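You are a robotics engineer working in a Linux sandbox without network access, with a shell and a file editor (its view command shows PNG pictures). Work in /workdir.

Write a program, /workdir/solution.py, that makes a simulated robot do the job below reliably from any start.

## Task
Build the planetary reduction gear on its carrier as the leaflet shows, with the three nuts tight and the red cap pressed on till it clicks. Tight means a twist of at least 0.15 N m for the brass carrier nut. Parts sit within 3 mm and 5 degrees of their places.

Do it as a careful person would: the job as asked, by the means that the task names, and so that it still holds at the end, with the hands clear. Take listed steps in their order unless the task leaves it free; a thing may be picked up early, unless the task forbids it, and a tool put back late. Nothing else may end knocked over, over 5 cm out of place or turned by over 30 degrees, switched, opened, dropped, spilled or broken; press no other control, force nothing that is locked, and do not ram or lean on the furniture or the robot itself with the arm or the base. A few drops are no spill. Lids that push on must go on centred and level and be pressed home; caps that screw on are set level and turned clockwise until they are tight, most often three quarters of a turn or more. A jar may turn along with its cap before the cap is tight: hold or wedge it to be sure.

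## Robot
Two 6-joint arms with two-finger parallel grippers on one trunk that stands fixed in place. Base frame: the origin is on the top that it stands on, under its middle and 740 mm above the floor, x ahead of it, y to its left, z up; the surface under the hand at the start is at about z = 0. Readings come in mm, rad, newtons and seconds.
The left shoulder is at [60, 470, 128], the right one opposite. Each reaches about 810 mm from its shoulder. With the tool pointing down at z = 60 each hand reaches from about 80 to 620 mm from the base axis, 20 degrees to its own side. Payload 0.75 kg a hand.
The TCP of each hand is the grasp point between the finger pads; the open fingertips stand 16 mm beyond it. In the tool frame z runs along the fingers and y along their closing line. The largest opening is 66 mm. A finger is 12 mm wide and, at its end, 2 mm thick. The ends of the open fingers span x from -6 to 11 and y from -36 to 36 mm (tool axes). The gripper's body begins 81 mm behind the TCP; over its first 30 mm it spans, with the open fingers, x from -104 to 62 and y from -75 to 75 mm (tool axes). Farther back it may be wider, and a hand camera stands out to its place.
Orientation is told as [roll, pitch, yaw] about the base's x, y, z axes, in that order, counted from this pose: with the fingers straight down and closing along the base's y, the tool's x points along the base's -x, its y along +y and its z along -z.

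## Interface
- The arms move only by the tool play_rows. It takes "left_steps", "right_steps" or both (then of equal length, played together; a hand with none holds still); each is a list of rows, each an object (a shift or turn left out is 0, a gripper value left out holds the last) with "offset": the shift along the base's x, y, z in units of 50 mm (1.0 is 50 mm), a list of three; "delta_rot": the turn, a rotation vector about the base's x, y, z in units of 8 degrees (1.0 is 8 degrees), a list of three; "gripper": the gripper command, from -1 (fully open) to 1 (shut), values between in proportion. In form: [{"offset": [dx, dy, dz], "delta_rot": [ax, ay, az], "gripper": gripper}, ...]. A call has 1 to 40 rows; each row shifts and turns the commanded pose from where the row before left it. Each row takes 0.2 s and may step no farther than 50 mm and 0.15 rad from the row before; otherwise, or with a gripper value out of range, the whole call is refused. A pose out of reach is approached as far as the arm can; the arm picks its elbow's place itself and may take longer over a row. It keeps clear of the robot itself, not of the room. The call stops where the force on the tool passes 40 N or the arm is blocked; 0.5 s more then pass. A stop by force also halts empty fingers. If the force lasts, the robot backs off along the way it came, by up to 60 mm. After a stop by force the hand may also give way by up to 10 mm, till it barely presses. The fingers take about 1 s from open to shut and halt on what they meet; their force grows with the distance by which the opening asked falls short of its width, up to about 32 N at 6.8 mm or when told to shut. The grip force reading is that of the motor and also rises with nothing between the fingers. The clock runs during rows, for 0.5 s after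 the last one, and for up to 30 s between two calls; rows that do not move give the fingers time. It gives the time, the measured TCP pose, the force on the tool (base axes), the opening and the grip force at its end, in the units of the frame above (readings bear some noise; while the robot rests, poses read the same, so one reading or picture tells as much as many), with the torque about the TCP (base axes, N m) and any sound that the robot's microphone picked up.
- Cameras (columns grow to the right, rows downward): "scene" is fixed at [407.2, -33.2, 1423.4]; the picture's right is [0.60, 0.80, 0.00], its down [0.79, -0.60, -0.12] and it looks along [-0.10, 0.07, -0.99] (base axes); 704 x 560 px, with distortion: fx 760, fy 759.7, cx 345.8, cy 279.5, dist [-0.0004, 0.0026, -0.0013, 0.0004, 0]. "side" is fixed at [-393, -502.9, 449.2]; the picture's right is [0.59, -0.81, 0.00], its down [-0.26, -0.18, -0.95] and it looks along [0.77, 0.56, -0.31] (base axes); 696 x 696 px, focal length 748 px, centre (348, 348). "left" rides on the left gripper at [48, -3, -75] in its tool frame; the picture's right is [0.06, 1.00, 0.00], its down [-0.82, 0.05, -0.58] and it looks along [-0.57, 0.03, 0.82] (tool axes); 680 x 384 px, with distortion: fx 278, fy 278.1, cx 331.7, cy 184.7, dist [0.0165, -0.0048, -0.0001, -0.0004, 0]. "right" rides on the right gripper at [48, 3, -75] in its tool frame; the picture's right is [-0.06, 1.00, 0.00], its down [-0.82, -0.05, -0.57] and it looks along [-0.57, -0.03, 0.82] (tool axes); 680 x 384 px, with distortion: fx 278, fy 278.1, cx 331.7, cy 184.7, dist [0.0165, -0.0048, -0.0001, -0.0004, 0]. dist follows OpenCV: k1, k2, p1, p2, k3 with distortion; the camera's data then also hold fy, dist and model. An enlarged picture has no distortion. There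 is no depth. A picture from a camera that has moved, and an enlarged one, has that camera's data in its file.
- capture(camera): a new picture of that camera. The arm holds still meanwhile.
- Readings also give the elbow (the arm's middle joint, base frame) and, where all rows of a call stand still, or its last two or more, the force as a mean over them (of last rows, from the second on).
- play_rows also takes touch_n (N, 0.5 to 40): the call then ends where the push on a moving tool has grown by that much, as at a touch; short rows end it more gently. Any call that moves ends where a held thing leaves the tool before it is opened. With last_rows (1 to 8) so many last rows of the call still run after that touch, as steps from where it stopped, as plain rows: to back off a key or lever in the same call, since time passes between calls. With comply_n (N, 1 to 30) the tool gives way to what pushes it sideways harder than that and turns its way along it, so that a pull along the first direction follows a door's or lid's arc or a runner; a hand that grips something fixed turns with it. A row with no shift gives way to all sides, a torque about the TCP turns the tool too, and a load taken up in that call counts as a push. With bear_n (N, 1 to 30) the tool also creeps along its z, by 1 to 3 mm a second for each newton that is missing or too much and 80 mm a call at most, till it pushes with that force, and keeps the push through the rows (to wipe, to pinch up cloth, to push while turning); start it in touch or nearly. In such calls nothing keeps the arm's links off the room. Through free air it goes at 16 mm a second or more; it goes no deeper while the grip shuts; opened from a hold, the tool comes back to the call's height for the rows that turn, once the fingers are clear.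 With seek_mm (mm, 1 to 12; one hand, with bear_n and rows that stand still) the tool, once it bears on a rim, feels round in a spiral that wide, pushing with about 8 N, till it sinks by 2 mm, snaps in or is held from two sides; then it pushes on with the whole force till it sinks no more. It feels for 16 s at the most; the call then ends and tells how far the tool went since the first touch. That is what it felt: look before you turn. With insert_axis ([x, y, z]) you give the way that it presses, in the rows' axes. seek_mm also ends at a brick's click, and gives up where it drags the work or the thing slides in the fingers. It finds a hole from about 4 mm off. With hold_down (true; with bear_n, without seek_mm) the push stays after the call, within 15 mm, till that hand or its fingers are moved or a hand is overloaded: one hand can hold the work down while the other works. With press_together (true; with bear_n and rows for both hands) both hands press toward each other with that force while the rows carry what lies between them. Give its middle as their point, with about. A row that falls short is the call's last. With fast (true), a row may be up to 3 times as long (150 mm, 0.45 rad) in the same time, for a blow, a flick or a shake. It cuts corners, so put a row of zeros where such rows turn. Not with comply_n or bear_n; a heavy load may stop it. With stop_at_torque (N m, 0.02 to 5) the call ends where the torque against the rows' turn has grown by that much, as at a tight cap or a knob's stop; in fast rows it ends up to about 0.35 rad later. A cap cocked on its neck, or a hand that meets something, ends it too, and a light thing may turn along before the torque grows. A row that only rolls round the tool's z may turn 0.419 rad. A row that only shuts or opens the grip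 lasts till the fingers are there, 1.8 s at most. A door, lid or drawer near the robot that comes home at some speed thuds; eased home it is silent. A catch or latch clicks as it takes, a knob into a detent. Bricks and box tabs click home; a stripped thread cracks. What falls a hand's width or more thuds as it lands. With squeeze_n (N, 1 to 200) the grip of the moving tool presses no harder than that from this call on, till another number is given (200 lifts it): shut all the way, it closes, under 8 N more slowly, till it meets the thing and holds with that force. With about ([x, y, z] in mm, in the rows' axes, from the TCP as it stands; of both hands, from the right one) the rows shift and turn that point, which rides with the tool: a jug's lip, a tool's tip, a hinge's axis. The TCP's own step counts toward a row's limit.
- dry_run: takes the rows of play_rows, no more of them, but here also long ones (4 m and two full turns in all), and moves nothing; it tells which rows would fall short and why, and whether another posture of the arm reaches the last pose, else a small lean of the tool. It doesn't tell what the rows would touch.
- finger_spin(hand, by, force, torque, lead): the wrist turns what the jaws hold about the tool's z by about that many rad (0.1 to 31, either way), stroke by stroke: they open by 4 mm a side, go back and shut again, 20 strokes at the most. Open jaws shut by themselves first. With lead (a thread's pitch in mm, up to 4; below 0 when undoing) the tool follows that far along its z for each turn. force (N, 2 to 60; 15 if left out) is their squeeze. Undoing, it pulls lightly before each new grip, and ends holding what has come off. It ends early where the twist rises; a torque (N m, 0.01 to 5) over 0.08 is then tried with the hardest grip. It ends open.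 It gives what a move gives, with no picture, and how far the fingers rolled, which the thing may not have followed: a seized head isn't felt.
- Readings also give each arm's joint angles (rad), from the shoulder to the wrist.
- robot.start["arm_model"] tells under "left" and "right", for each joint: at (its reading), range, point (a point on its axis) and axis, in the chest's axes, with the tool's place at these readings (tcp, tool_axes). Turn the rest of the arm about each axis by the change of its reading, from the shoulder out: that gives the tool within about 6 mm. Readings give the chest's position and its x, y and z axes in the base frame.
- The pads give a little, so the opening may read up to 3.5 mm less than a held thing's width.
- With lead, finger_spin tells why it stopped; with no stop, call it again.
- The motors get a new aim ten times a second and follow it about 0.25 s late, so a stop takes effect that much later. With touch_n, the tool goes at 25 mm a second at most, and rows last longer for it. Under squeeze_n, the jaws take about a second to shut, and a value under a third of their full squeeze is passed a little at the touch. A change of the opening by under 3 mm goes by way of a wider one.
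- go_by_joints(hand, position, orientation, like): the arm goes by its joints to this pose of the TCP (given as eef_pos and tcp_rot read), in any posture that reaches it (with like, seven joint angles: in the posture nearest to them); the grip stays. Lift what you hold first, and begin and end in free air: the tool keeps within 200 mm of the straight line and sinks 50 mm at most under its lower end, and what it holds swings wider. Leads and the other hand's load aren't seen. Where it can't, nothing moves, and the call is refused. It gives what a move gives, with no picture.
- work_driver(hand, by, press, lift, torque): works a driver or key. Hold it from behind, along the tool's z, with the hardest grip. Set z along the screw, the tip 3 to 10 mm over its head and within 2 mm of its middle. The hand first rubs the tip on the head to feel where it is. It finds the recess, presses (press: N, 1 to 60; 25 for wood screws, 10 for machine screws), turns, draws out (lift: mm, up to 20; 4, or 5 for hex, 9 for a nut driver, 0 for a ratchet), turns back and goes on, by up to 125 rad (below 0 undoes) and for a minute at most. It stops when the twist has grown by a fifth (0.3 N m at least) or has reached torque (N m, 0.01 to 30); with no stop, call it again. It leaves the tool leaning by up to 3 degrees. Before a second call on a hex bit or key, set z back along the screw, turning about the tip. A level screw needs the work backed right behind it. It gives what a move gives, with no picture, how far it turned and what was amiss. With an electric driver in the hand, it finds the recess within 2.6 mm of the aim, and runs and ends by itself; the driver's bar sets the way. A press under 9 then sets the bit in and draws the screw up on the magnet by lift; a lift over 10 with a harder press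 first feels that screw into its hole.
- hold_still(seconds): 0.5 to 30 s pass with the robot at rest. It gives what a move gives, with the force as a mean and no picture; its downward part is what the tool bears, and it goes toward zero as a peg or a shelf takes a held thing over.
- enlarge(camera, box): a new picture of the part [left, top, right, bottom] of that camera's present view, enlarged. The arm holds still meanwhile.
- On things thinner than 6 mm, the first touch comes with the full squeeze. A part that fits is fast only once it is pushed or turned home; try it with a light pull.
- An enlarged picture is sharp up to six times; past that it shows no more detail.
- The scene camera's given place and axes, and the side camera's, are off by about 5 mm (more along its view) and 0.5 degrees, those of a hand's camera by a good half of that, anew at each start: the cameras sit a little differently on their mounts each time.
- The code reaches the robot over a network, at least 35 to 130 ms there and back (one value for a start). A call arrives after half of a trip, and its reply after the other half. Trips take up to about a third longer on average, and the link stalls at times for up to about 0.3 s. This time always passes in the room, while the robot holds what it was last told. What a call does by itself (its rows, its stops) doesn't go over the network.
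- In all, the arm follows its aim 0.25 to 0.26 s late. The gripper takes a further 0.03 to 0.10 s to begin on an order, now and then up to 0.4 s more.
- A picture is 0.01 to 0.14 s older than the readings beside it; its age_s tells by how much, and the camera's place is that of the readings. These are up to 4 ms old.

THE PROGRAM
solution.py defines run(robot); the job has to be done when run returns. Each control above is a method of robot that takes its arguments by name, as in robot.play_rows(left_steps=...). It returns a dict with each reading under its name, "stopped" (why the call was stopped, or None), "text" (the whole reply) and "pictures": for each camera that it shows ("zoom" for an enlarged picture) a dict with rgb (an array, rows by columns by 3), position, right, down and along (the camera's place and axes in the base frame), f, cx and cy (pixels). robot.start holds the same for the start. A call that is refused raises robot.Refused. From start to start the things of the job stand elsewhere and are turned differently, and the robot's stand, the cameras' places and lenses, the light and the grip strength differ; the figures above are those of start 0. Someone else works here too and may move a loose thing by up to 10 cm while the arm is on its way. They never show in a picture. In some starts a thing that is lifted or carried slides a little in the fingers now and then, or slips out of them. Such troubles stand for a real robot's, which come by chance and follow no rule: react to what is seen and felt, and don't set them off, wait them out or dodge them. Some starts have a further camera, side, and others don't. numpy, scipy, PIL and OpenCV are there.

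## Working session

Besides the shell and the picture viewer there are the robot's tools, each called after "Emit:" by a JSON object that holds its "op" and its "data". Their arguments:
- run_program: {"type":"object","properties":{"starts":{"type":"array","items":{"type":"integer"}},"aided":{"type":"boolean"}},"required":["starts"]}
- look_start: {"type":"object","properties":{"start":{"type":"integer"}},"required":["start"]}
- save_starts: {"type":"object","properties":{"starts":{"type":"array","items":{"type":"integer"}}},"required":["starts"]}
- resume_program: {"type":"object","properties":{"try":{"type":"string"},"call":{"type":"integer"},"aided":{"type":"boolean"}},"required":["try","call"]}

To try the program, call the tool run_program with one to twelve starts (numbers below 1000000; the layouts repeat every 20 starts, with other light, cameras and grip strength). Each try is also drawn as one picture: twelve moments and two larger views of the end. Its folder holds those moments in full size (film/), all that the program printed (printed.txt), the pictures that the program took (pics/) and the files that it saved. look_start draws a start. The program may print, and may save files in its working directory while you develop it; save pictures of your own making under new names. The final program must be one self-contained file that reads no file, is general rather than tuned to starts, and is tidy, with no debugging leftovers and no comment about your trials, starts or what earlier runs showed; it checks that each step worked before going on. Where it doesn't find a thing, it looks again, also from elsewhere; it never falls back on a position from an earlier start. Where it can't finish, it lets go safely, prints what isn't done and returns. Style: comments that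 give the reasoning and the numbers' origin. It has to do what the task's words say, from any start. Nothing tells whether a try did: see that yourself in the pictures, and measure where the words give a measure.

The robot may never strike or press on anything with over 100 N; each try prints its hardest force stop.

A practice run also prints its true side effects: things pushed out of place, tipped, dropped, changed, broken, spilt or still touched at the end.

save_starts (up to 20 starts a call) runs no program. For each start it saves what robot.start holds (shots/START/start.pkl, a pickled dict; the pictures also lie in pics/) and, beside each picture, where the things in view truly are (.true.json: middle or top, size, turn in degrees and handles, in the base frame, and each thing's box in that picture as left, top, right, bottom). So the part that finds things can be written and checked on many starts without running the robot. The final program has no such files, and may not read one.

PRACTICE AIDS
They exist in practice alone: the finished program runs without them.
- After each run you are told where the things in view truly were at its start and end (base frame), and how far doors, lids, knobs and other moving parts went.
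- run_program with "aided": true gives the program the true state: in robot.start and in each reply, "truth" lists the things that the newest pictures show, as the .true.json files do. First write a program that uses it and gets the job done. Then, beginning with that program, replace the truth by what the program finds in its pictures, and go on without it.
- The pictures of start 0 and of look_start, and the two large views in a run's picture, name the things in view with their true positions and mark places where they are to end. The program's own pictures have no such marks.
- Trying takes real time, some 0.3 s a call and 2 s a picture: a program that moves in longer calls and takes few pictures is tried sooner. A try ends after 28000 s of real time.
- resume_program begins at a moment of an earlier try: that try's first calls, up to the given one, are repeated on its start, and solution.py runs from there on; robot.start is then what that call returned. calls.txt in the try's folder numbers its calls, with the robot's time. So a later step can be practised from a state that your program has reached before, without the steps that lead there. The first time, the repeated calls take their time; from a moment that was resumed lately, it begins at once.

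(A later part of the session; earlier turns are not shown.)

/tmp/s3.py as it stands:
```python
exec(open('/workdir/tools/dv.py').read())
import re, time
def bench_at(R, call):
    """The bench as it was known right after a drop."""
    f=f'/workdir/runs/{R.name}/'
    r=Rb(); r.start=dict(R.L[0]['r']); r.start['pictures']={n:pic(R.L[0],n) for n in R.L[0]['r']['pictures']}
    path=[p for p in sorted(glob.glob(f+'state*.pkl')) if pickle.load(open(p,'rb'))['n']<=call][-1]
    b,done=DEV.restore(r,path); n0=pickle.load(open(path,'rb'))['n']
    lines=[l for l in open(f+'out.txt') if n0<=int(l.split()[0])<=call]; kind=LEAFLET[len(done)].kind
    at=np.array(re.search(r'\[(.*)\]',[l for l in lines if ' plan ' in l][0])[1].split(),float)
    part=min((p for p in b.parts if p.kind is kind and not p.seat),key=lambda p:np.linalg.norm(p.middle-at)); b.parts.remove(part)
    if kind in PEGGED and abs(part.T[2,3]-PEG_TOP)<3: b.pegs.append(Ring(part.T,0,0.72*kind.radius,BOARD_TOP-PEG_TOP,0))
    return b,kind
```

```bash
cd /workdir; cat src/g_find.py
```

```text
# --------------------------------------------------------------------------------------------
# Finding loose parts: each way in which each kind can rest is tried against the picture
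# --------------------------------------------------------------------------------------------

class Sighting:
    """A Fit of a kind, in the base frame. fallen: it was allowed any pose, and of so many, one matches well by chance."""

    def __init__(self, kind, view, fit, fallen=False):
        self.kind, self.view, self.T, self.fallen = kind, view, view.T @ fit.T, fallen
        self.score, self.share, self.quality = fit.score, fit.share, fit.quality - 0.06 * fallen
        self.middle = apply(self.T, kind.middle)
        # Clutter matches a quarter of any outline by chance; the rest counts by its length (mm).
        self.worth = (self.quality - 0.25) * math.sqrt(fit.length / view.scale(self.middle))


def resting_doubt(kind, T, shift, height, tilt, yaw):
    """The covariance of a part at T that can slide and turn on what it lies on."""
    return spread((shift, shift, height), (tilt, tilt, yaw), inv(pose(apply(T, kind.middle))) @ T)


def resting(kind, R, point, level):
    """The pose of a part with this turn that has its middle over a point, and its lowest point at a level."""
    height = level - ((kind.points - kind.middle) @ R[2]).min()
    height -= 1.5 * (kind is NUT and abs(R[2, 2]) < 0.2)  # it lies on a flat
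    return pose(np.r_[point[:2], height] - R @ kind.middle, R)


def rests(bench, kind, point, oddness):
    """The kind's poses over a point. oddness 0: upright; 1: lying, upside down, off its peg or half
    off the board; 2: upright or lying on top of another thing; 3: at any tilt, as after a fall."""
    if kind is SOCKET and oddness:
        return []
    outside, levels = bench.past_edge(point), bench.levels(point, 16, piled=oddness > 1)
    turns, poses = [np.eye(3)] * (oddness in (2, int(kind in PEGGED))), []
    if oddness == 0 and kind in PEGGED and outside < 0:
        poses.append(resting(kind, np.eye(3), point, PEG_TOP))
    if oddness in (1, 2) and kind.radius < 12:
        count = 24 if kind is NUT else 16 if kind in (PIN, CAP) else 10
        # A nut lies on its flange and one of its flats.
        side = about_y(np.pi / 2 + 0.09) @ about_z(30 * DEG) if kind is NUT else about_y(np.pi / 2)
        turns += [about_z(k / count * np.pi * (1 if kind.reversible else 2)) @ side for k in range(count)]
        turns += [DOWN] * (not kind.reversible)
    elif oddness == 1 and -kind.radius < outside < kind.radius + 15:
        for out in (bench.ground[:3, :3] @ polar(1, k * 45 * DEG) for k in range(8)):
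            if bench.past_edge(point + 10 * out) - bench.past_edge(point - 10 * out) > 12:
                for foot in (1.85, 1.35, 1.05, 0.88):  # from its lower rim to the board's edge, in radii
                    tilt = math.asin(min(BOARD_TOP / (foot * kind.radius), 0.75))
                    poses.append(resting(kind, turn(tilt * np.cross(Z, out)), point, 0))
    if oddness == 2:
        levels = set(levels) - set(bench.levels(point, 16))
    if oddness == 3:
        tilts = np.arange(1, 7 if kind.reversible else 11) * 15 * DEG if kind.radius < 40 else (0.1, 0.2, 0.35, 0.5)
        for tilt in tilts:
            count = max(8, int(22 * math.sin(tilt)))
            turns += [turn(polar(tilt, 2 * np.pi * k / count)) for k in range(count)]
    return poses + [resting(kind, R, point, level) for level in levels for R in turns]


def slid(view, kind, T, reach):
    """The best place for a part within reach (mm) of T at the same height, and its score."""
    middle = apply(T, kind.middle)
    scale = view.scale(middle)
    score, shift = view.slide(kind.shape, inv(view.T) @ T, reach * scale, 2 + int(scale > 3.5))
    return score, moved(T, view.place(view.pixel(middle) + shift, middle[2]) - middle)


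def honed(view, kind, T):
    """Tips a part to all sides, in steps that halve, to where it matches best. Gives that score too."""
    level = apply(T, kind.points)[:, 2].min()
    for step in np.array([8, 4]) * DEG / (1 + (kind.radius > 40)):
        turns = [turn(polar(step * (k > 0), k * 60 * DEG)) for k in range(7)]
        tipped = [resting(kind, T[:3, :3] @ R, apply(T, kind.middle), level) for R in turns]
        score, T = max((slid(view, kind, T, 4) for T in tipped), key=lambda found: found[0])
    return score, T


def spins(kind, T, always=False):
    """T turned about its axis, in steps over one tooth or side."""
    count = {COVER: 24, NUT: 5}.get(kind, 4) if kind.turns and (always or abs(T[2, 2]) > 0.3 or kind is not NUT) else 1
    return [T @ pose(R=about_z(2 * np.pi * (k - count // 2) / count / max(kind.turns, 1))) for k in range(count)]


def fitted(view, kind, T, fallen=False):
    """Fits a loose part that has been placed to a few pixels."""
    T = max((slid(view, kind, spun, 2.5) for spun in spins(kind, T)), key=lambda found: found[0])[1]
    height, tilt = (1.0, 0.01) if abs(T[2, 2]) > 0.995 else (0.7, 0.04) if abs(T[2, 2]) < 0.2 else (1.5, 0.15)
    doubt = resting_doubt(kind, T, 3, height, tilt, 0.15)
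    return Sighting(kind, view, view.fit(kind.shape, inv(view.T) @ T, doubt, 4), fallen)


def polished(bench, sighting):
    """A tilted part has many poses that match in part, so its fit is begun anew from those round
    the best, and from the one that is tilted the other way from the line of sight."""
    view, kind = sighting.view, sighting.kind
    while sighting.quality < 0.6 and 0.2 < abs(sighting.T[2, 2]) < 0.97:
        T, ray = sighting.T, unit(sighting.middle - view.T[:3, 3])
        top, over = pose(kind.height * Z), align(Z, -ray @ T[:3, :3])
        turns = [turn(polar(0.15, k * 60 * DEG)) for k in range(6)] + [over @ over]
        starts = [T @ top @ pose(R=R) @ inv(top) for R in turns] + [moved(T, mm * ray) for mm in (-10, -5, 5, 10)]
        found = [fitted(view, kind, start, sighting.fallen) for start in starts]
        found = [s for s in found if s.quality > sighting.quality + 0.02 and s.share > 0.7 and plausible(bench, s)]
        if not found:
            break
        sighting = max(found, key=lambda s: s.quality)
    return sighting


def streak(view, centre, reach):
    """A polished pin that lies mirrors the lamps in streaks, which run its length and stop at its ends.
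    Tells how clearly such streaks show within reach of centre, and the pin's pose if they are its."""
    step, half, found = 0.7, reach + 24, []
    gray = np.sqrt(cv2.cvtColor(view.rgb, cv2.COLOR_RGB2GRAY) + np.float32(8))
    gray = cv2.GaussianBlur(gray, (0, 0), 0.55 * view.scale(centre))
    lens = np.array([[view.f, 0, view.centre[0]], [0, view.f, view.centre[1]], [0, 0, 1]])
    grid, rim = np.array([[step, 0, -half], [0, step, -half], [0, 0, 1]]), int(24 / step)

    def mean(image, length, width):
        return cv2.blur(image, tuple(2 * int(mm / step / 2) + 1 for mm in (length, width)))

    for T in (pose(centre, about_z(k * 6 * DEG)) for k in range(30)):  # as seen from above, with the pin along the rows
        warp, flags = lens @ (inv(view.T) @ T)[:3, [0, 1, 3]] @ grid, cv2.WARP_INVERSE_MAP | cv2.INTER_LINEAR
        flat, blind = (cv2.warpPerspective(image, warp, (int(2 * half / step),) * 2, flags=flags, borderValue=1)
                       for image in (gray, view.blind))
        along, across = (cv2.Scharr(flat, cv2.CV_32F, *d, scale=1 / 32 / step) for d in ((1, 0), (0, 1)))
        wall, piece = mean(across, 28, 0), mean(across, 3, 0)
        power, contrast = mean(wall * wall, 0, 12) + 1e-6, mean(np.abs(wall), 0, 12) + 1e-6
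        alike = [mean(wall * np.roll(piece, int(mm / step), 1), 0, 12) / power for mm in (-14, 14, -20, 20)]
        ends = np.clip(np.minimum(*alike[:2]).clip(0, 1) - np.maximum(*np.abs(alike[2:])), 0, 1)
        straight = power / mean(along * along + across * across + 0.01, 28, 12)
        ridged = 1 - (mean(wall, 0, 12) / contrast) ** 2  # not just a step
        clear = ends * straight * ridged * power / (power + 0.25) * (mean(np.float32(blind), 38, 12) < 0.1)
        merit = (clear * np.minimum(clear, 0.4) * contrast)[rim:-rim, rim:-rim]
        v, u = np.array(np.unravel_index(merit.argmax(), merit.shape)) + rim
        shade = mean(flat, 28, 1.5)[:, u]  # 5 mm from its middle line, it mirrors its own shadow
        middle = min(range(v - 6, v + 7), key=lambda row: shade[row - 7] + shade[row + 7])
        found.append((merit.max(), clear[v, u], T @ pose(grid @ (u, middle, 1) - Z)))
    _, clear, T = max(found, key=lambda f: f[0])
    return clear, T @ pose((-PIN.height / 2, 0, -4.5), about_y(np.pi / 2))


def lying_pins(bench, view, point, reach):
    """Sightings by their streaks, as little of the outline may show."""
    found = []
    for clear, T in (streak(view, np.r_[point[:2], level + 10.5], reach) for level in bench.levels(point, 16)):
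        if clear > 0.3:
            fit = view.fit(PIN.shape, inv(view.T) @ T, resting_doubt(PIN, T, 0.4, 0.3, 0.01, 0.03), 4)
            fit.quality = max(fit.quality, (2 * clear + fit.score) / 3)
            found.append(Sighting(PIN, view, fit))
    return found


def right_colour(sighting):
    """The cap is red, and the other small parts are not."""
    view, middle = sighting.view, sighting.middle
    u, v = np.clip(view.pixel(middle), 0, view.size - 1).astype(int)
    half = int(6 * view.scale(middle))
    red = np.median(redness(view.rgb[max(v - half, 0):v + half + 1, max(u - half, 0):u + half + 1]))
    return red > 1.5 if sighting.kind is CAP else red < 2.5


def plausible(bench, sighting):
    """Whether it has the right colour, and rests on something without being sunk in it."""
    kind, view, middle = sighting.kind, sighting.view, sighting.middle
    points = apply(sighting.T, kind.points)
    if abs(sighting.T[2, 2]) < 0.3:  # a part that lies rests on a flat of its side, within its radius
        points = points + 1.5 * Z
    if not right_colour(sighting) or bench.is_mirage(sighting) or gaps(bench.furniture(), points).min() < -3.5:
        return False
    if not kind.stubby and sighting.T[:3, 2] @ unit(view.T[:3, 3] - middle) < 0.4:
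        return False  # a disc seen edge on would match any straight line
    on_print = bench.past_edge(view.place(view.pixel(middle), BOARD_TOP), bench.LABEL) < 6
    if sighting.quality < 0.55 and on_print or sighting.quality < 0.45 and bench.over_carrier(middle):
        return False  # there, clutter matches more than it does elsewhere
    lowest = points[:, 2].argmin()
    levels = bench.levels(middle, 4 + 12 * sighting.fallen, sighting.fallen)
    levels += bench.levels(points[lowest], 4, sighting.fallen) * int(0.3 < sighting.T[2, 2] < 0.998)
    levels += [PEG_TOP] * int(kind in PEGGED)
    return np.abs(np.array(levels) - points[lowest, 2]).min() < 4


def candidates(bench, view, kind, points, reach, oddness):
    """Sightings of a kind within reach of the points."""
    tries, found = [], []
    for point in points:
        scored = sorted((slid(view, kind, T, reach) for T in rests(bench, kind, point, oddness)), key=lambda t: -t[0])
        if oddness == 3:
            scored = sorted((honed(view, kind, T) for score, T in scored[:8] if score > 0.28), key=lambda t: -t[0])
        tries += [(score, T) for score, T in scored[:4] if score > 0.28]
    for _, T in sorted(tries, key=lambda t: -t[0]):
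        if sum(np.linalg.norm(s.middle - apply(T, kind.middle)) < 14 for s in found) < 4:
            found.append(fitted(view, kind, T, oddness > 1))
    if kind is PIN and oddness == 1:
        found += [s for point in points for s in lying_pins(bench, view, point, reach)]
    return [s for s in found if s.share > (0.3 if kind.radius > 40 else 0.7) and plausible(bench, s)]


def rivals(kind):
    """The other kinds that a part could be taken for."""
    return [other for other in KIT if other is not kind and (other.radius > 40) == (kind.radius > 40)]


def identify(bench, view, kinds, point, expected=None, credit=0.07):
    """The best account of what a close picture shows within 12 mm of a point; None if there is no good one.
    expected: the pose in which the first kind was last seen there; credit: what it counts to see that again."""
    found = [] if expected is None else [fitted(view, kinds[0], slid(view, kinds[0], expected, 12)[1])]
    for oddness in range(4):
        if oddness < 2 or all(s.quality < 0.6 for s in found):
            fresh = [s for kind in kinds for s in candidates(bench, view, kind, [point], 12, oddness)]
            found = sorted(found + [s for s in fresh if not overlaps(bench, s)], key=lambda s: -s.worth)
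    if not found:
        return None
    found[0] = polished(bench, found[0])
    DEV.found(view, 'identify', found)  #dev
    # A polished pin mirrors the board, and so hides much of its outline. Of a long outline, less will do.
    best = found[0]
    as_expected = expected is not None and best.kind is kinds[0] and np.linalg.norm(best.middle - point) < 4
    needed = (0.3 if best.kind is PIN else 0.4) - credit * as_expected
    return best if best.quality > needed or best.worth > 2.2 else None


def hide(view, bench, arm=None, but=None):
    """Tells a picture what of the assembly, and of this arm's load, can hide a thing from it."""
    things = [(part.kind.shape, part.T) for part in bench.seated() if part is not but]
    things += [(CARRIER, bench.carrier)] * int(but is not CARRIER)
    view.hiders = [(shape, inv(view.T) @ T) for shape, T in things]
    if arm and arm.held:
        view.hiders.append((arm.held.shape, inv(arm.mount) @ arm.hold))


def cover_up(view, kind, T):
    """Keeps the edges of a part that is accounted for out of further searches."""
    C = inv(view.T) @ T
    if apply(C, kind.points)[:, 2].min() > 20:
        mask = view.silhouette(apply(C, kind.points), 3)
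        if kind is ANNULUS:
            gap = [view.silhouette(apply(C, circle(53, z))) for z in (0, 19)]
            mask &= ~(gap[0] & gap[1])
        view.ignore(mask)


def mute_board(bench, view):
    (x0, y0), (x1, y1) = bench.BOARD
    board = Shape().block([(x0, y0), (x1, y0), (x1, y1), (x0, y1)], 0, BOARD_TOP, 150)
    view.mute(board, bench.ground, int(2.5 * view.scale(view.place(view.size / 2, 0))))


def cover_known(bench, view, thorough=False):
    """thorough: a part may have fallen on or against a known thing, so only that thing's edges are kept out."""
    hide(view, bench)
    mute_board(bench, view)
    for part in bench.parts + bench.sockets:
        if thorough:
            view.mute(part.kind.shape, part.T, 2)
        else:
            cover_up(view, part.kind, part.T)
    if thorough:
        return view.mute(CARRIER, bench.carrier, 2)
    hulls = [apply(bench.leaflet @ bench.LEAN, lattice((0,), np.array([-0.5, 0.5]) * bench.leaflet_width, (0, 90))),
             np.vstack([circle(66, 27), circle(66, DISC_TOP)]), lattice((-69, 69), (-69, 69), (12, 21))]
    for points in hulls + [at + lattice((-7, 7), (-7, 7), (DISC_TOP, 90)) for at in [np.zeros(3)] + STUDS]:
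        P = apply(inv(view.T) @ bench.ground, points)
        if P[:, 2].min() > 20:
            view.ignore(view.silhouette(P, 2))


def unrest(view, point):
    """For each pixel, how far (mm) it is from a patch with edges of most directions."""
    scale = view.scale(point)
    window = (2 * int(13 * scale) + 1,) * 2
    amounts = np.sort([cv2.blur(np.float32(layer > 90), window) for layer in view.direction_maps(2)], axis=0)
    return cv2.distanceTransform((amounts[2] < 0.012 / scale).astype(np.uint8), cv2.DIST_L2, 3) / scale


def proposals(bench, view, kinds, oddness):
    """What a wide picture seems to show besides the known things."""
    middle, found = view.place(view.size / 2, 15), []
    calm = unrest(view, middle)
    for kind in kinds:
        step = 40 if kind.radius > 40 else 24
        axis = np.arange(-260, 261, step)
        grid = middle + lattice(axis, axis, (0,))
        uv = view.pixel(grid)
        u, v = np.clip(uv, 0, view.size - 1).astype(int).T
        near = (np.abs(uv - np.c_[u, v]) < step).all(1) & (calm[v, u] < step / 2 + kind.radius * (kind is ANNULUS))
        found += candidates(bench, view, kind, [p for p in grid[near] if bench.within(p)], 0.6 * step, oddness)
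    edges = view.direction_maps(2).max(0) > 90
    for s in found:  # print and folded cloth have edges all round what seems a part; real ones stand free
        P, scale = apply(inv(view.T) @ s.T, s.kind.points), view.scale(s.middle)
        s.worth -= 4 * edges[view.silhouette(P, int(10 * scale)) & ~view.silhouette(P, int(3 * scale))].mean()
    return [s for s in found if s.quality > 0.2]


def overlaps(bench, sighting):
    """Whether a known thing stands there. A small part may lie within the annulus, and a fallen one on anything."""
    kind = sighting.kind
    for part in bench.parts + bench.sockets:
        apart = part.middle - sighting.middle
        if part.seat or sighting.fallen:
            sunk = gaps(part.solids(), apply(sighting.T, kind.points)).min() < -3.5
            nested = part.kind is not kind and (part.seat or part.kind is ANNULUS)
            least = 0.4 * sum(min(each.height, 2 * each.radius) for each in (kind, part.kind))
            if sunk and not (part.seat and part.kind.turns) or not nested and np.linalg.norm(apart) < max(least, 9):
                return True
        else:
            small, large = sorted((part.kind, kind), key=lambda each: each.radius)
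            inside = large is ANNULUS and small is not ANNULUS and np.hypot(*apart[:2]) < 56 - 0.7 * small.radius
            if not inside and np.hypot(*apart[:2]) < large.radius + 0.6 * small.radius:
                return True
    return False


def go_and_look(bench, point, distance, size, yaws=(0, 2.9, -2.9)):
    """A picture of a point from above, by the nearer arm that can; None if neither can."""
    for arm in sorted(bench.arms, key=lambda arm: np.linalg.norm(point - arm.shoulder)):
        T = vantage(bench, arm, point, distance, yaws)
        if T is not None:
            with contextlib.suppress(Shortfall):
                bench.travel(arm, T, WIDEST)
                return look(arm, point, size)
    return None


def find_leaflet(bench):
    """By its foot and its sides; it is an A3 sheet."""
    right, left = -210 * Y, 210 * Y
    up = apply(bench.LEAN, 200 * Z)
    sheet = Shape().line(right, left, 60).line(right, right + up, 40).line(left, left + up, 40)
    for distance in (360, 300):
        view = go_and_look(bench, apply(bench.ground @ bench.leaflet, up / 3), distance, 600, (0,))
        if view:
            mute_board(bench, view)
            fits = []
            for y in range(-120, 121, 10):
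                T = inv(view.T) @ bench.ground @ bench.leaflet @ pose((12, y, 0))
                _, shift = view.slide(sheet, T, 12 * view.f / T[2, 3], 1)
                T = view.T @ T
                T = inv(view.T) @ pose(view.place(view.pixel(T[:3, 3]) + shift, 0), T[:3, :3])
                fits.append(view.fit(sheet, T, spread((2, 2, 0.3), (0.002, 0.02, 0.02)), 3))
            fit = max(fits, key=lambda fit: fit.score)
            T = inv(bench.ground) @ view.T @ fit.T
            DEV.note('leaflet', 'v%d' % view.n, fit.score, fit.share, T[:3, 3], turn_vector(T[:3, :3]) / DEG, np.array([f.score for f in fits]))  #dev
            if fit.score > 0.5:
                bench.leaflet, bench.leaflet_width = pose(T[:3, 3] * (1, 1, 0), about_z(heading(T[:, 0]))), 420
                return


def take_stock(bench, points, yaws=(0, 2.9, -2.9), thorough=False):
    """Looks down on the points and enters the parts that were missing. thorough: they may have fallen anywhere."""
    views = [view for view in (go_and_look(bench, point, 280, 185, yaws) for point in points) if view]
    for view in views:
        cover_known(bench, view, thorough)

    def ranked(kinds, *oddnesses):
        found = [s for view in views if kinds for oddness in oddnesses for s in proposals(bench, view, kinds, oddness)]
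        found.sort(key=lambda s: -s.worth)
        return (s for s in found if s.kind in bench.missing() and not overlaps(bench, s))

    def enter(sighting):
        bench.enter(sighting.kind, sighting.T)
        DEV.found(sighting.view, 'enter', [sighting])  #dev
        for view in views:
            cover_up(view, sighting.kind, sighting.T)

    # Large parts go first, as their teeth and holes pass for small ones; then what is plain to see.
    for large in (True, False):
        for s in ranked([kind for kind in bench.missing() if (kind.radius > 40) == large], 0):
            if s.quality > 0.62:
                enter(s)
    # What is left is faint, or lies oddly. The likeliest places get a close look.
    for oddnesses, looks in (((0, 1, 2), 14), ((3,), 6)) if thorough else (((0, 1), 14),):
        tried = []
        for s in ranked([kind for kind in bench.missing() if kind is not SOCKET], *oddnesses):
            if len(tried) < looks and all(np.linalg.norm((s.middle - point)[:2]) > 18 for point in tried):
                tried.append(s.middle)
                DEV.found(s.view, 'doubtful', [s])  #dev
                seen = close_look(bench, s, thorough)
                if seen and seen.kind in bench.missing():
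                    enter(seen)


def close_look(bench, sighting, thorough):
    """What is truly there, where a wide picture seems to show a part."""
    kind, middle, upright = sighting.kind, sighting.middle, sighting.T[2, 2] > 0.99
    distance = 150 + kind.radius if bench.past_edge(middle) < 80 else 280  # farther out, unknown things stand
    view = go_and_look(bench, middle, distance, 50 + 1.5 * kind.radius)
    if view is None:
        return None
    cover_known(bench, view, thorough)
    expected = sighting.T if upright or sighting.fallen else None
    return identify(bench, view, [kind] + rivals(kind), middle, expected, -0.04 if sighting.fallen else 0.07)


def tiles(bench, shift=(0, 0), margin=0):
    """Points whose pictures overlap and cover the board with 70 mm round it, row by row."""
    points = []
    for row, y in enumerate(np.array([-105, -315] + [-460] * margin + [105, 315] + [460] * margin) + shift[1]):
        xs = np.arange(-105 - 100 * margin, 300 if abs(y) > 200 else 200, 100) + shift[0]
        points += [apply(bench.ground, (x, y, 15)) for x in (xs[::-1] if row % 2 else xs)]
    return points


def search(bench, kind, near=None):
    """Looks for a missing part: round where it was, then everywhere. Each time a thorough look
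    from other sides follows the plain one."""
    ahead, aside = (0, 2.9, -2.9), (1.0, -1.0, 2.1, -2.1)
    rounds = [(tiles(bench), ahead, False), (tiles(bench, (50, 0), 1), aside, True)]
    if near is not None:
        near = np.r_[near[:2], 15]
        rounds[:0] = [([near - 55 * X, near + 55 * X], ahead, bench.over_carrier(near, 40)),
                      ([near - 55 * Y, near + 55 * Y], aside, True)]
    for points, yaws, thorough in rounds:
        if kind in bench.missing():
            take_stock(bench, points, yaws, thorough)
```

```bash
cd /workdir; grep -h -B1 '  shut' runs/01[78]_*/out.txt runs/027_*/out.txt | grep settle | head -3; python - <<'E'
import glob,re,numpy as np
z=[]
for f in glob.glob('runs/01[78]_*/out.txt')+glob.glob('runs/027_*/out.txt'):
    L=open(f).read().split('\n')
    for i,l in enumerate(L):
        if '  shut' in l and 'settle' in L[i-1]:
            m=re.findall(r'-?\d+\.?\d*',L[i-1].split('settle')[1])
            z.append((float(m[2]),f,L[i-1],l))
zz=np.array([a[0] for a in z]); print(len(zz),np.percentile(zz,[0,1,5,50,95,99,100]))
for a in sorted(z)[-6:]: print(a)
E
```

```text
97   settle [ 0.37  0.46 -0.3 ]
118   settle [-0.23 -0.24 -0.02]
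133   settle [-0.77 -0.76 -0.36]
699 [-4.78   -2.21   -1.281   0.      1.042   1.5002  2.29  ]
(1.55, 'runs/027_start121/out.txt', '149   settle [ 0.74 -0.12  1.55]', '150   shut 10.5 [-1.27 -0.36  0.74]')
(1.6, 'runs/017_start41/out.txt', '359   settle [ 2.17 -0.89  1.6 ] gave up', '360   shut 27.5 [ 0.96 -0.01 -0.51]')
(1.75, 'runs/017_start54/out.txt', '620   settle [ 1.49 -0.58  1.75] gave up', '621   shut 18.1 [0.77 0.31 0.36]')
(1.86, 'runs/018_start66/out.txt', '541   settle [ 0.97 -1.43  1.86] gave up', '542   shut 18.2 [ 0.57 -1.83  0.55]')
(2.07, 'runs/027_start121/out.txt', '254   settle [ 0.22 -0.37  2.07]', '255   shut 31.3 [ 0.12 -0.47  2.27]')
(2.29, 'runs/017_start51/out.txt', '322   settle [0.48 0.16 2.29]', '323   shut 16.0 [-0.04  1.76  2.17]')
```

```bash
cd /workdir; grep -n -B8 -A3 'SETBACK' runs/027_start131/out.txt | grep -B8 -A3 -i 'force' | cut -c1-200 | head -30; cat /tmp/r1.py | head -60; cat /tmp/r2.py | head -50
```

```text
81-133 confirm v133 pin 0.82 0.78 1 [-0.18  0.07  0.28 -0.2  -0.39 -0.  ]
82-133 ==== step 1 pin clock 236.6 wall 838 cpu 147
83-133 plan pin 4.22 [ 454.05 -223.34   29.94] right
84-136 identify v136 pin [ 453.5 -223.8   27.3] t0 q0.72 s0.77 w5.0 | pin [ 462.5 -231.8   18. ] t90 q0.17 s0.32 w-0.9
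85-136 grasp right pin 0.16 26 tilt 0.22 slant -0.0 [0.53 0.66 1.32 0.06 1.17 2.06]
86-139   settle [-0.35 -0.06  0.73]
87-140   shut 10.5 [-0.02 -0.65 -0.73]
88-143 FORCED DROP pin 2 23 [ 119.43 -318.05   36.21] 0.0
89:143 SETBACK forced drop of the pin
90-149 doubtful v147 pin [ 451.7 -224.1   29.8] t0 q0.59 s0.65 w3.1
91-151 identify v151 pin [ 452.7 -224.9   27.2] t0 q0.75 s0.84 w5.2 | nut [ 458.2 -225.    20.7] t0 q0.24 s0.26 w-0.2
92-151 enter v151 pin [ 452.7 -224.9   27.2] t0 q0.75 s0.84 w5.2
--
--
180-301 confirm v301 pin 0.71 0.77 1 [-0.   -0.44  0.44 -0.23  0.32 -0.  ]
181-301 ==== step 3 thrust ring clock 645.7 wall 1663 cpu 313
182-301 plan thrust ring 3.65 [470.82  83.02  23.13] left
183-303 identify v303 thrust ring [471.8  83.2  22.8] t0 q0.75 s0.79 w9.7
184-303 grasp left thrust ring 0.4 49 tilt 9.39 slant -9.0 [-0.77  0.92  0.92  0.05  1.14 -0.18]
185-306   settle [ 0.14  0.19 -1.07]
186-307   shut 33.5 [-0.57  1.57 -2.08]
187-310 FORCED DROP thrust ring 6 14 [ 62.15 -28.79  59.13] 0.0
188:310 SETBACK forced drop of the thrust ring
189-316 enter v316 thrust ring [470.7  85.9  22.2] t0 q0.66 s0.71 w7.5
190-316 plan thrust ring 3.71 [470.67  85.88  22.23] left
191-318 identify v318 thrust ring [470.5  85.9  23.1] t0 q0.76 s0.82 w10.0
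--
--
298-447   dry ok
299-447 grasp left cage 3.99 32.4 tilt 36.24 slant -54.0 [-0.51  0.43  2.01 -0.28  1.29 -0.36]
exec(open('/tmp/s3.py').read())
K={k.name:k for k in KIT}
def bench_n(R,n):
    f=f'/workdir/runs/{R.name}/'
    r=Rb(); r.start=dict(R.L[0]['r']); r.start['pictures']={c:pic(R.L[0],c) for c in R.L[0]['r']['pictures']}
    paths=sorted(glob.glob(f+'state*.pkl')); ok=[p for p in paths if pickle.load(open(p,'rb'))['n']<=n] or paths[:1]
    return DEV.restore(r,ok[-1])[0]
for name in sys.argv[1:]:
    R=Run(name); last={}
    for l in open(f'/workdir/runs/{name}/out.txt'):
        m=re.match(r'\d+ identify v(\d+) ([a-z ]+?) \[(.*?)\] t(\d+) q([\d.]+) s([\d.]+) w([-\d.]+)',l)
        if m: last[int(m[1])]=(K[m[2]],np.array(m[3].split(),float),int(m[4]),float(m[5]),float(m[7]))
    for n,(kind,at,t,q,w) in last.items():
        if q>=0.62: continue
        b=bench_n(R,n); v=R.view(n)
        b.parts=[p for p in b.parts if p.seat or np.linalg.norm((p.middle-at)[:2])>14]
        hide(v,b); t0=time.time()
        f01=[s for o in (0,1) for k in [kind]+rivals(kind) for s in candidates(b,v,k,[at],12,o) if not overlaps(b,s)]
        f2=[s for k in [kind]+rivals(kind) for s in candidates(b,v,k,[at],12,2) if not overlaps(b,s)]
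        d=lambda L: ' '.join('%s d%.1f t%d q%.2f w%.1f'%(s.kind.name,np.linalg.norm(s.middle-at),math.acos(np.clip(s.T[2,2],-1,1))/DEG,s.quality,s.worth) for s in sorted(L,key=lambda s:-s.worth)[:1])
        print(name,n,'old %s t%d q%.2f w%.1f'%(kind.name,t,q,w),'| 01:',d(f01),'| 2:',d(f2),'%.0fs'%(time.time()-t0),flush=True)
exec(open('/tmp/r1.py').read().split('for name in sys.argv')[0])
rows=[]
for f in sorted(glob.glob('/workdir/runs/01[5678]_*/out.txt')):
    name=f.split('/')[-2]; last={}
    for l in open(f):
        m=re.match(r'\d+ identify v(\d+) ([a-z ]+?) \[(.*?)\] t(\d+) q([\d.]+) s([\d.]+) w([-\d.]+)',l)
        if m and m[2] in('planet','sun') and int(m[4])>10 and float(m[5])>0.35: last[int(m[1])]=(K[m[2]],np.array(m[3].split(),float),int(m[4]),float(m[5]),float(m[7]))
    if not last or not glob.glob(f'/workdir/runs/{name}/log.pkl'): continue
    R=Run(name)
    for n,(kind,at,t,q,w) in last.items():
        v=R.view(n); T=v.T@[m for m in R.marks[n] if 'identify' in m[2]][-1][1]
        eye=unit(inv(inv(v.T)@T)[:3,3])[2]
        out=[]
        keep=kind.shape.side_on
        for sh in (kind.shape,keep):
            kind.shape.side_on=sh; s=fitted(v,kind,T); out.append('q%.2f d%.1f t%d'%(s.quality,np.linalg.norm(s.middle-at),math.acos(s.T[2,2])/DEG))
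        kind.shape.side_on=keep
        print(name,n,kind.name,'t%d q%.2f eye%.2f'%(t,q,eye),*out,sep=' | ',flush=True)
```

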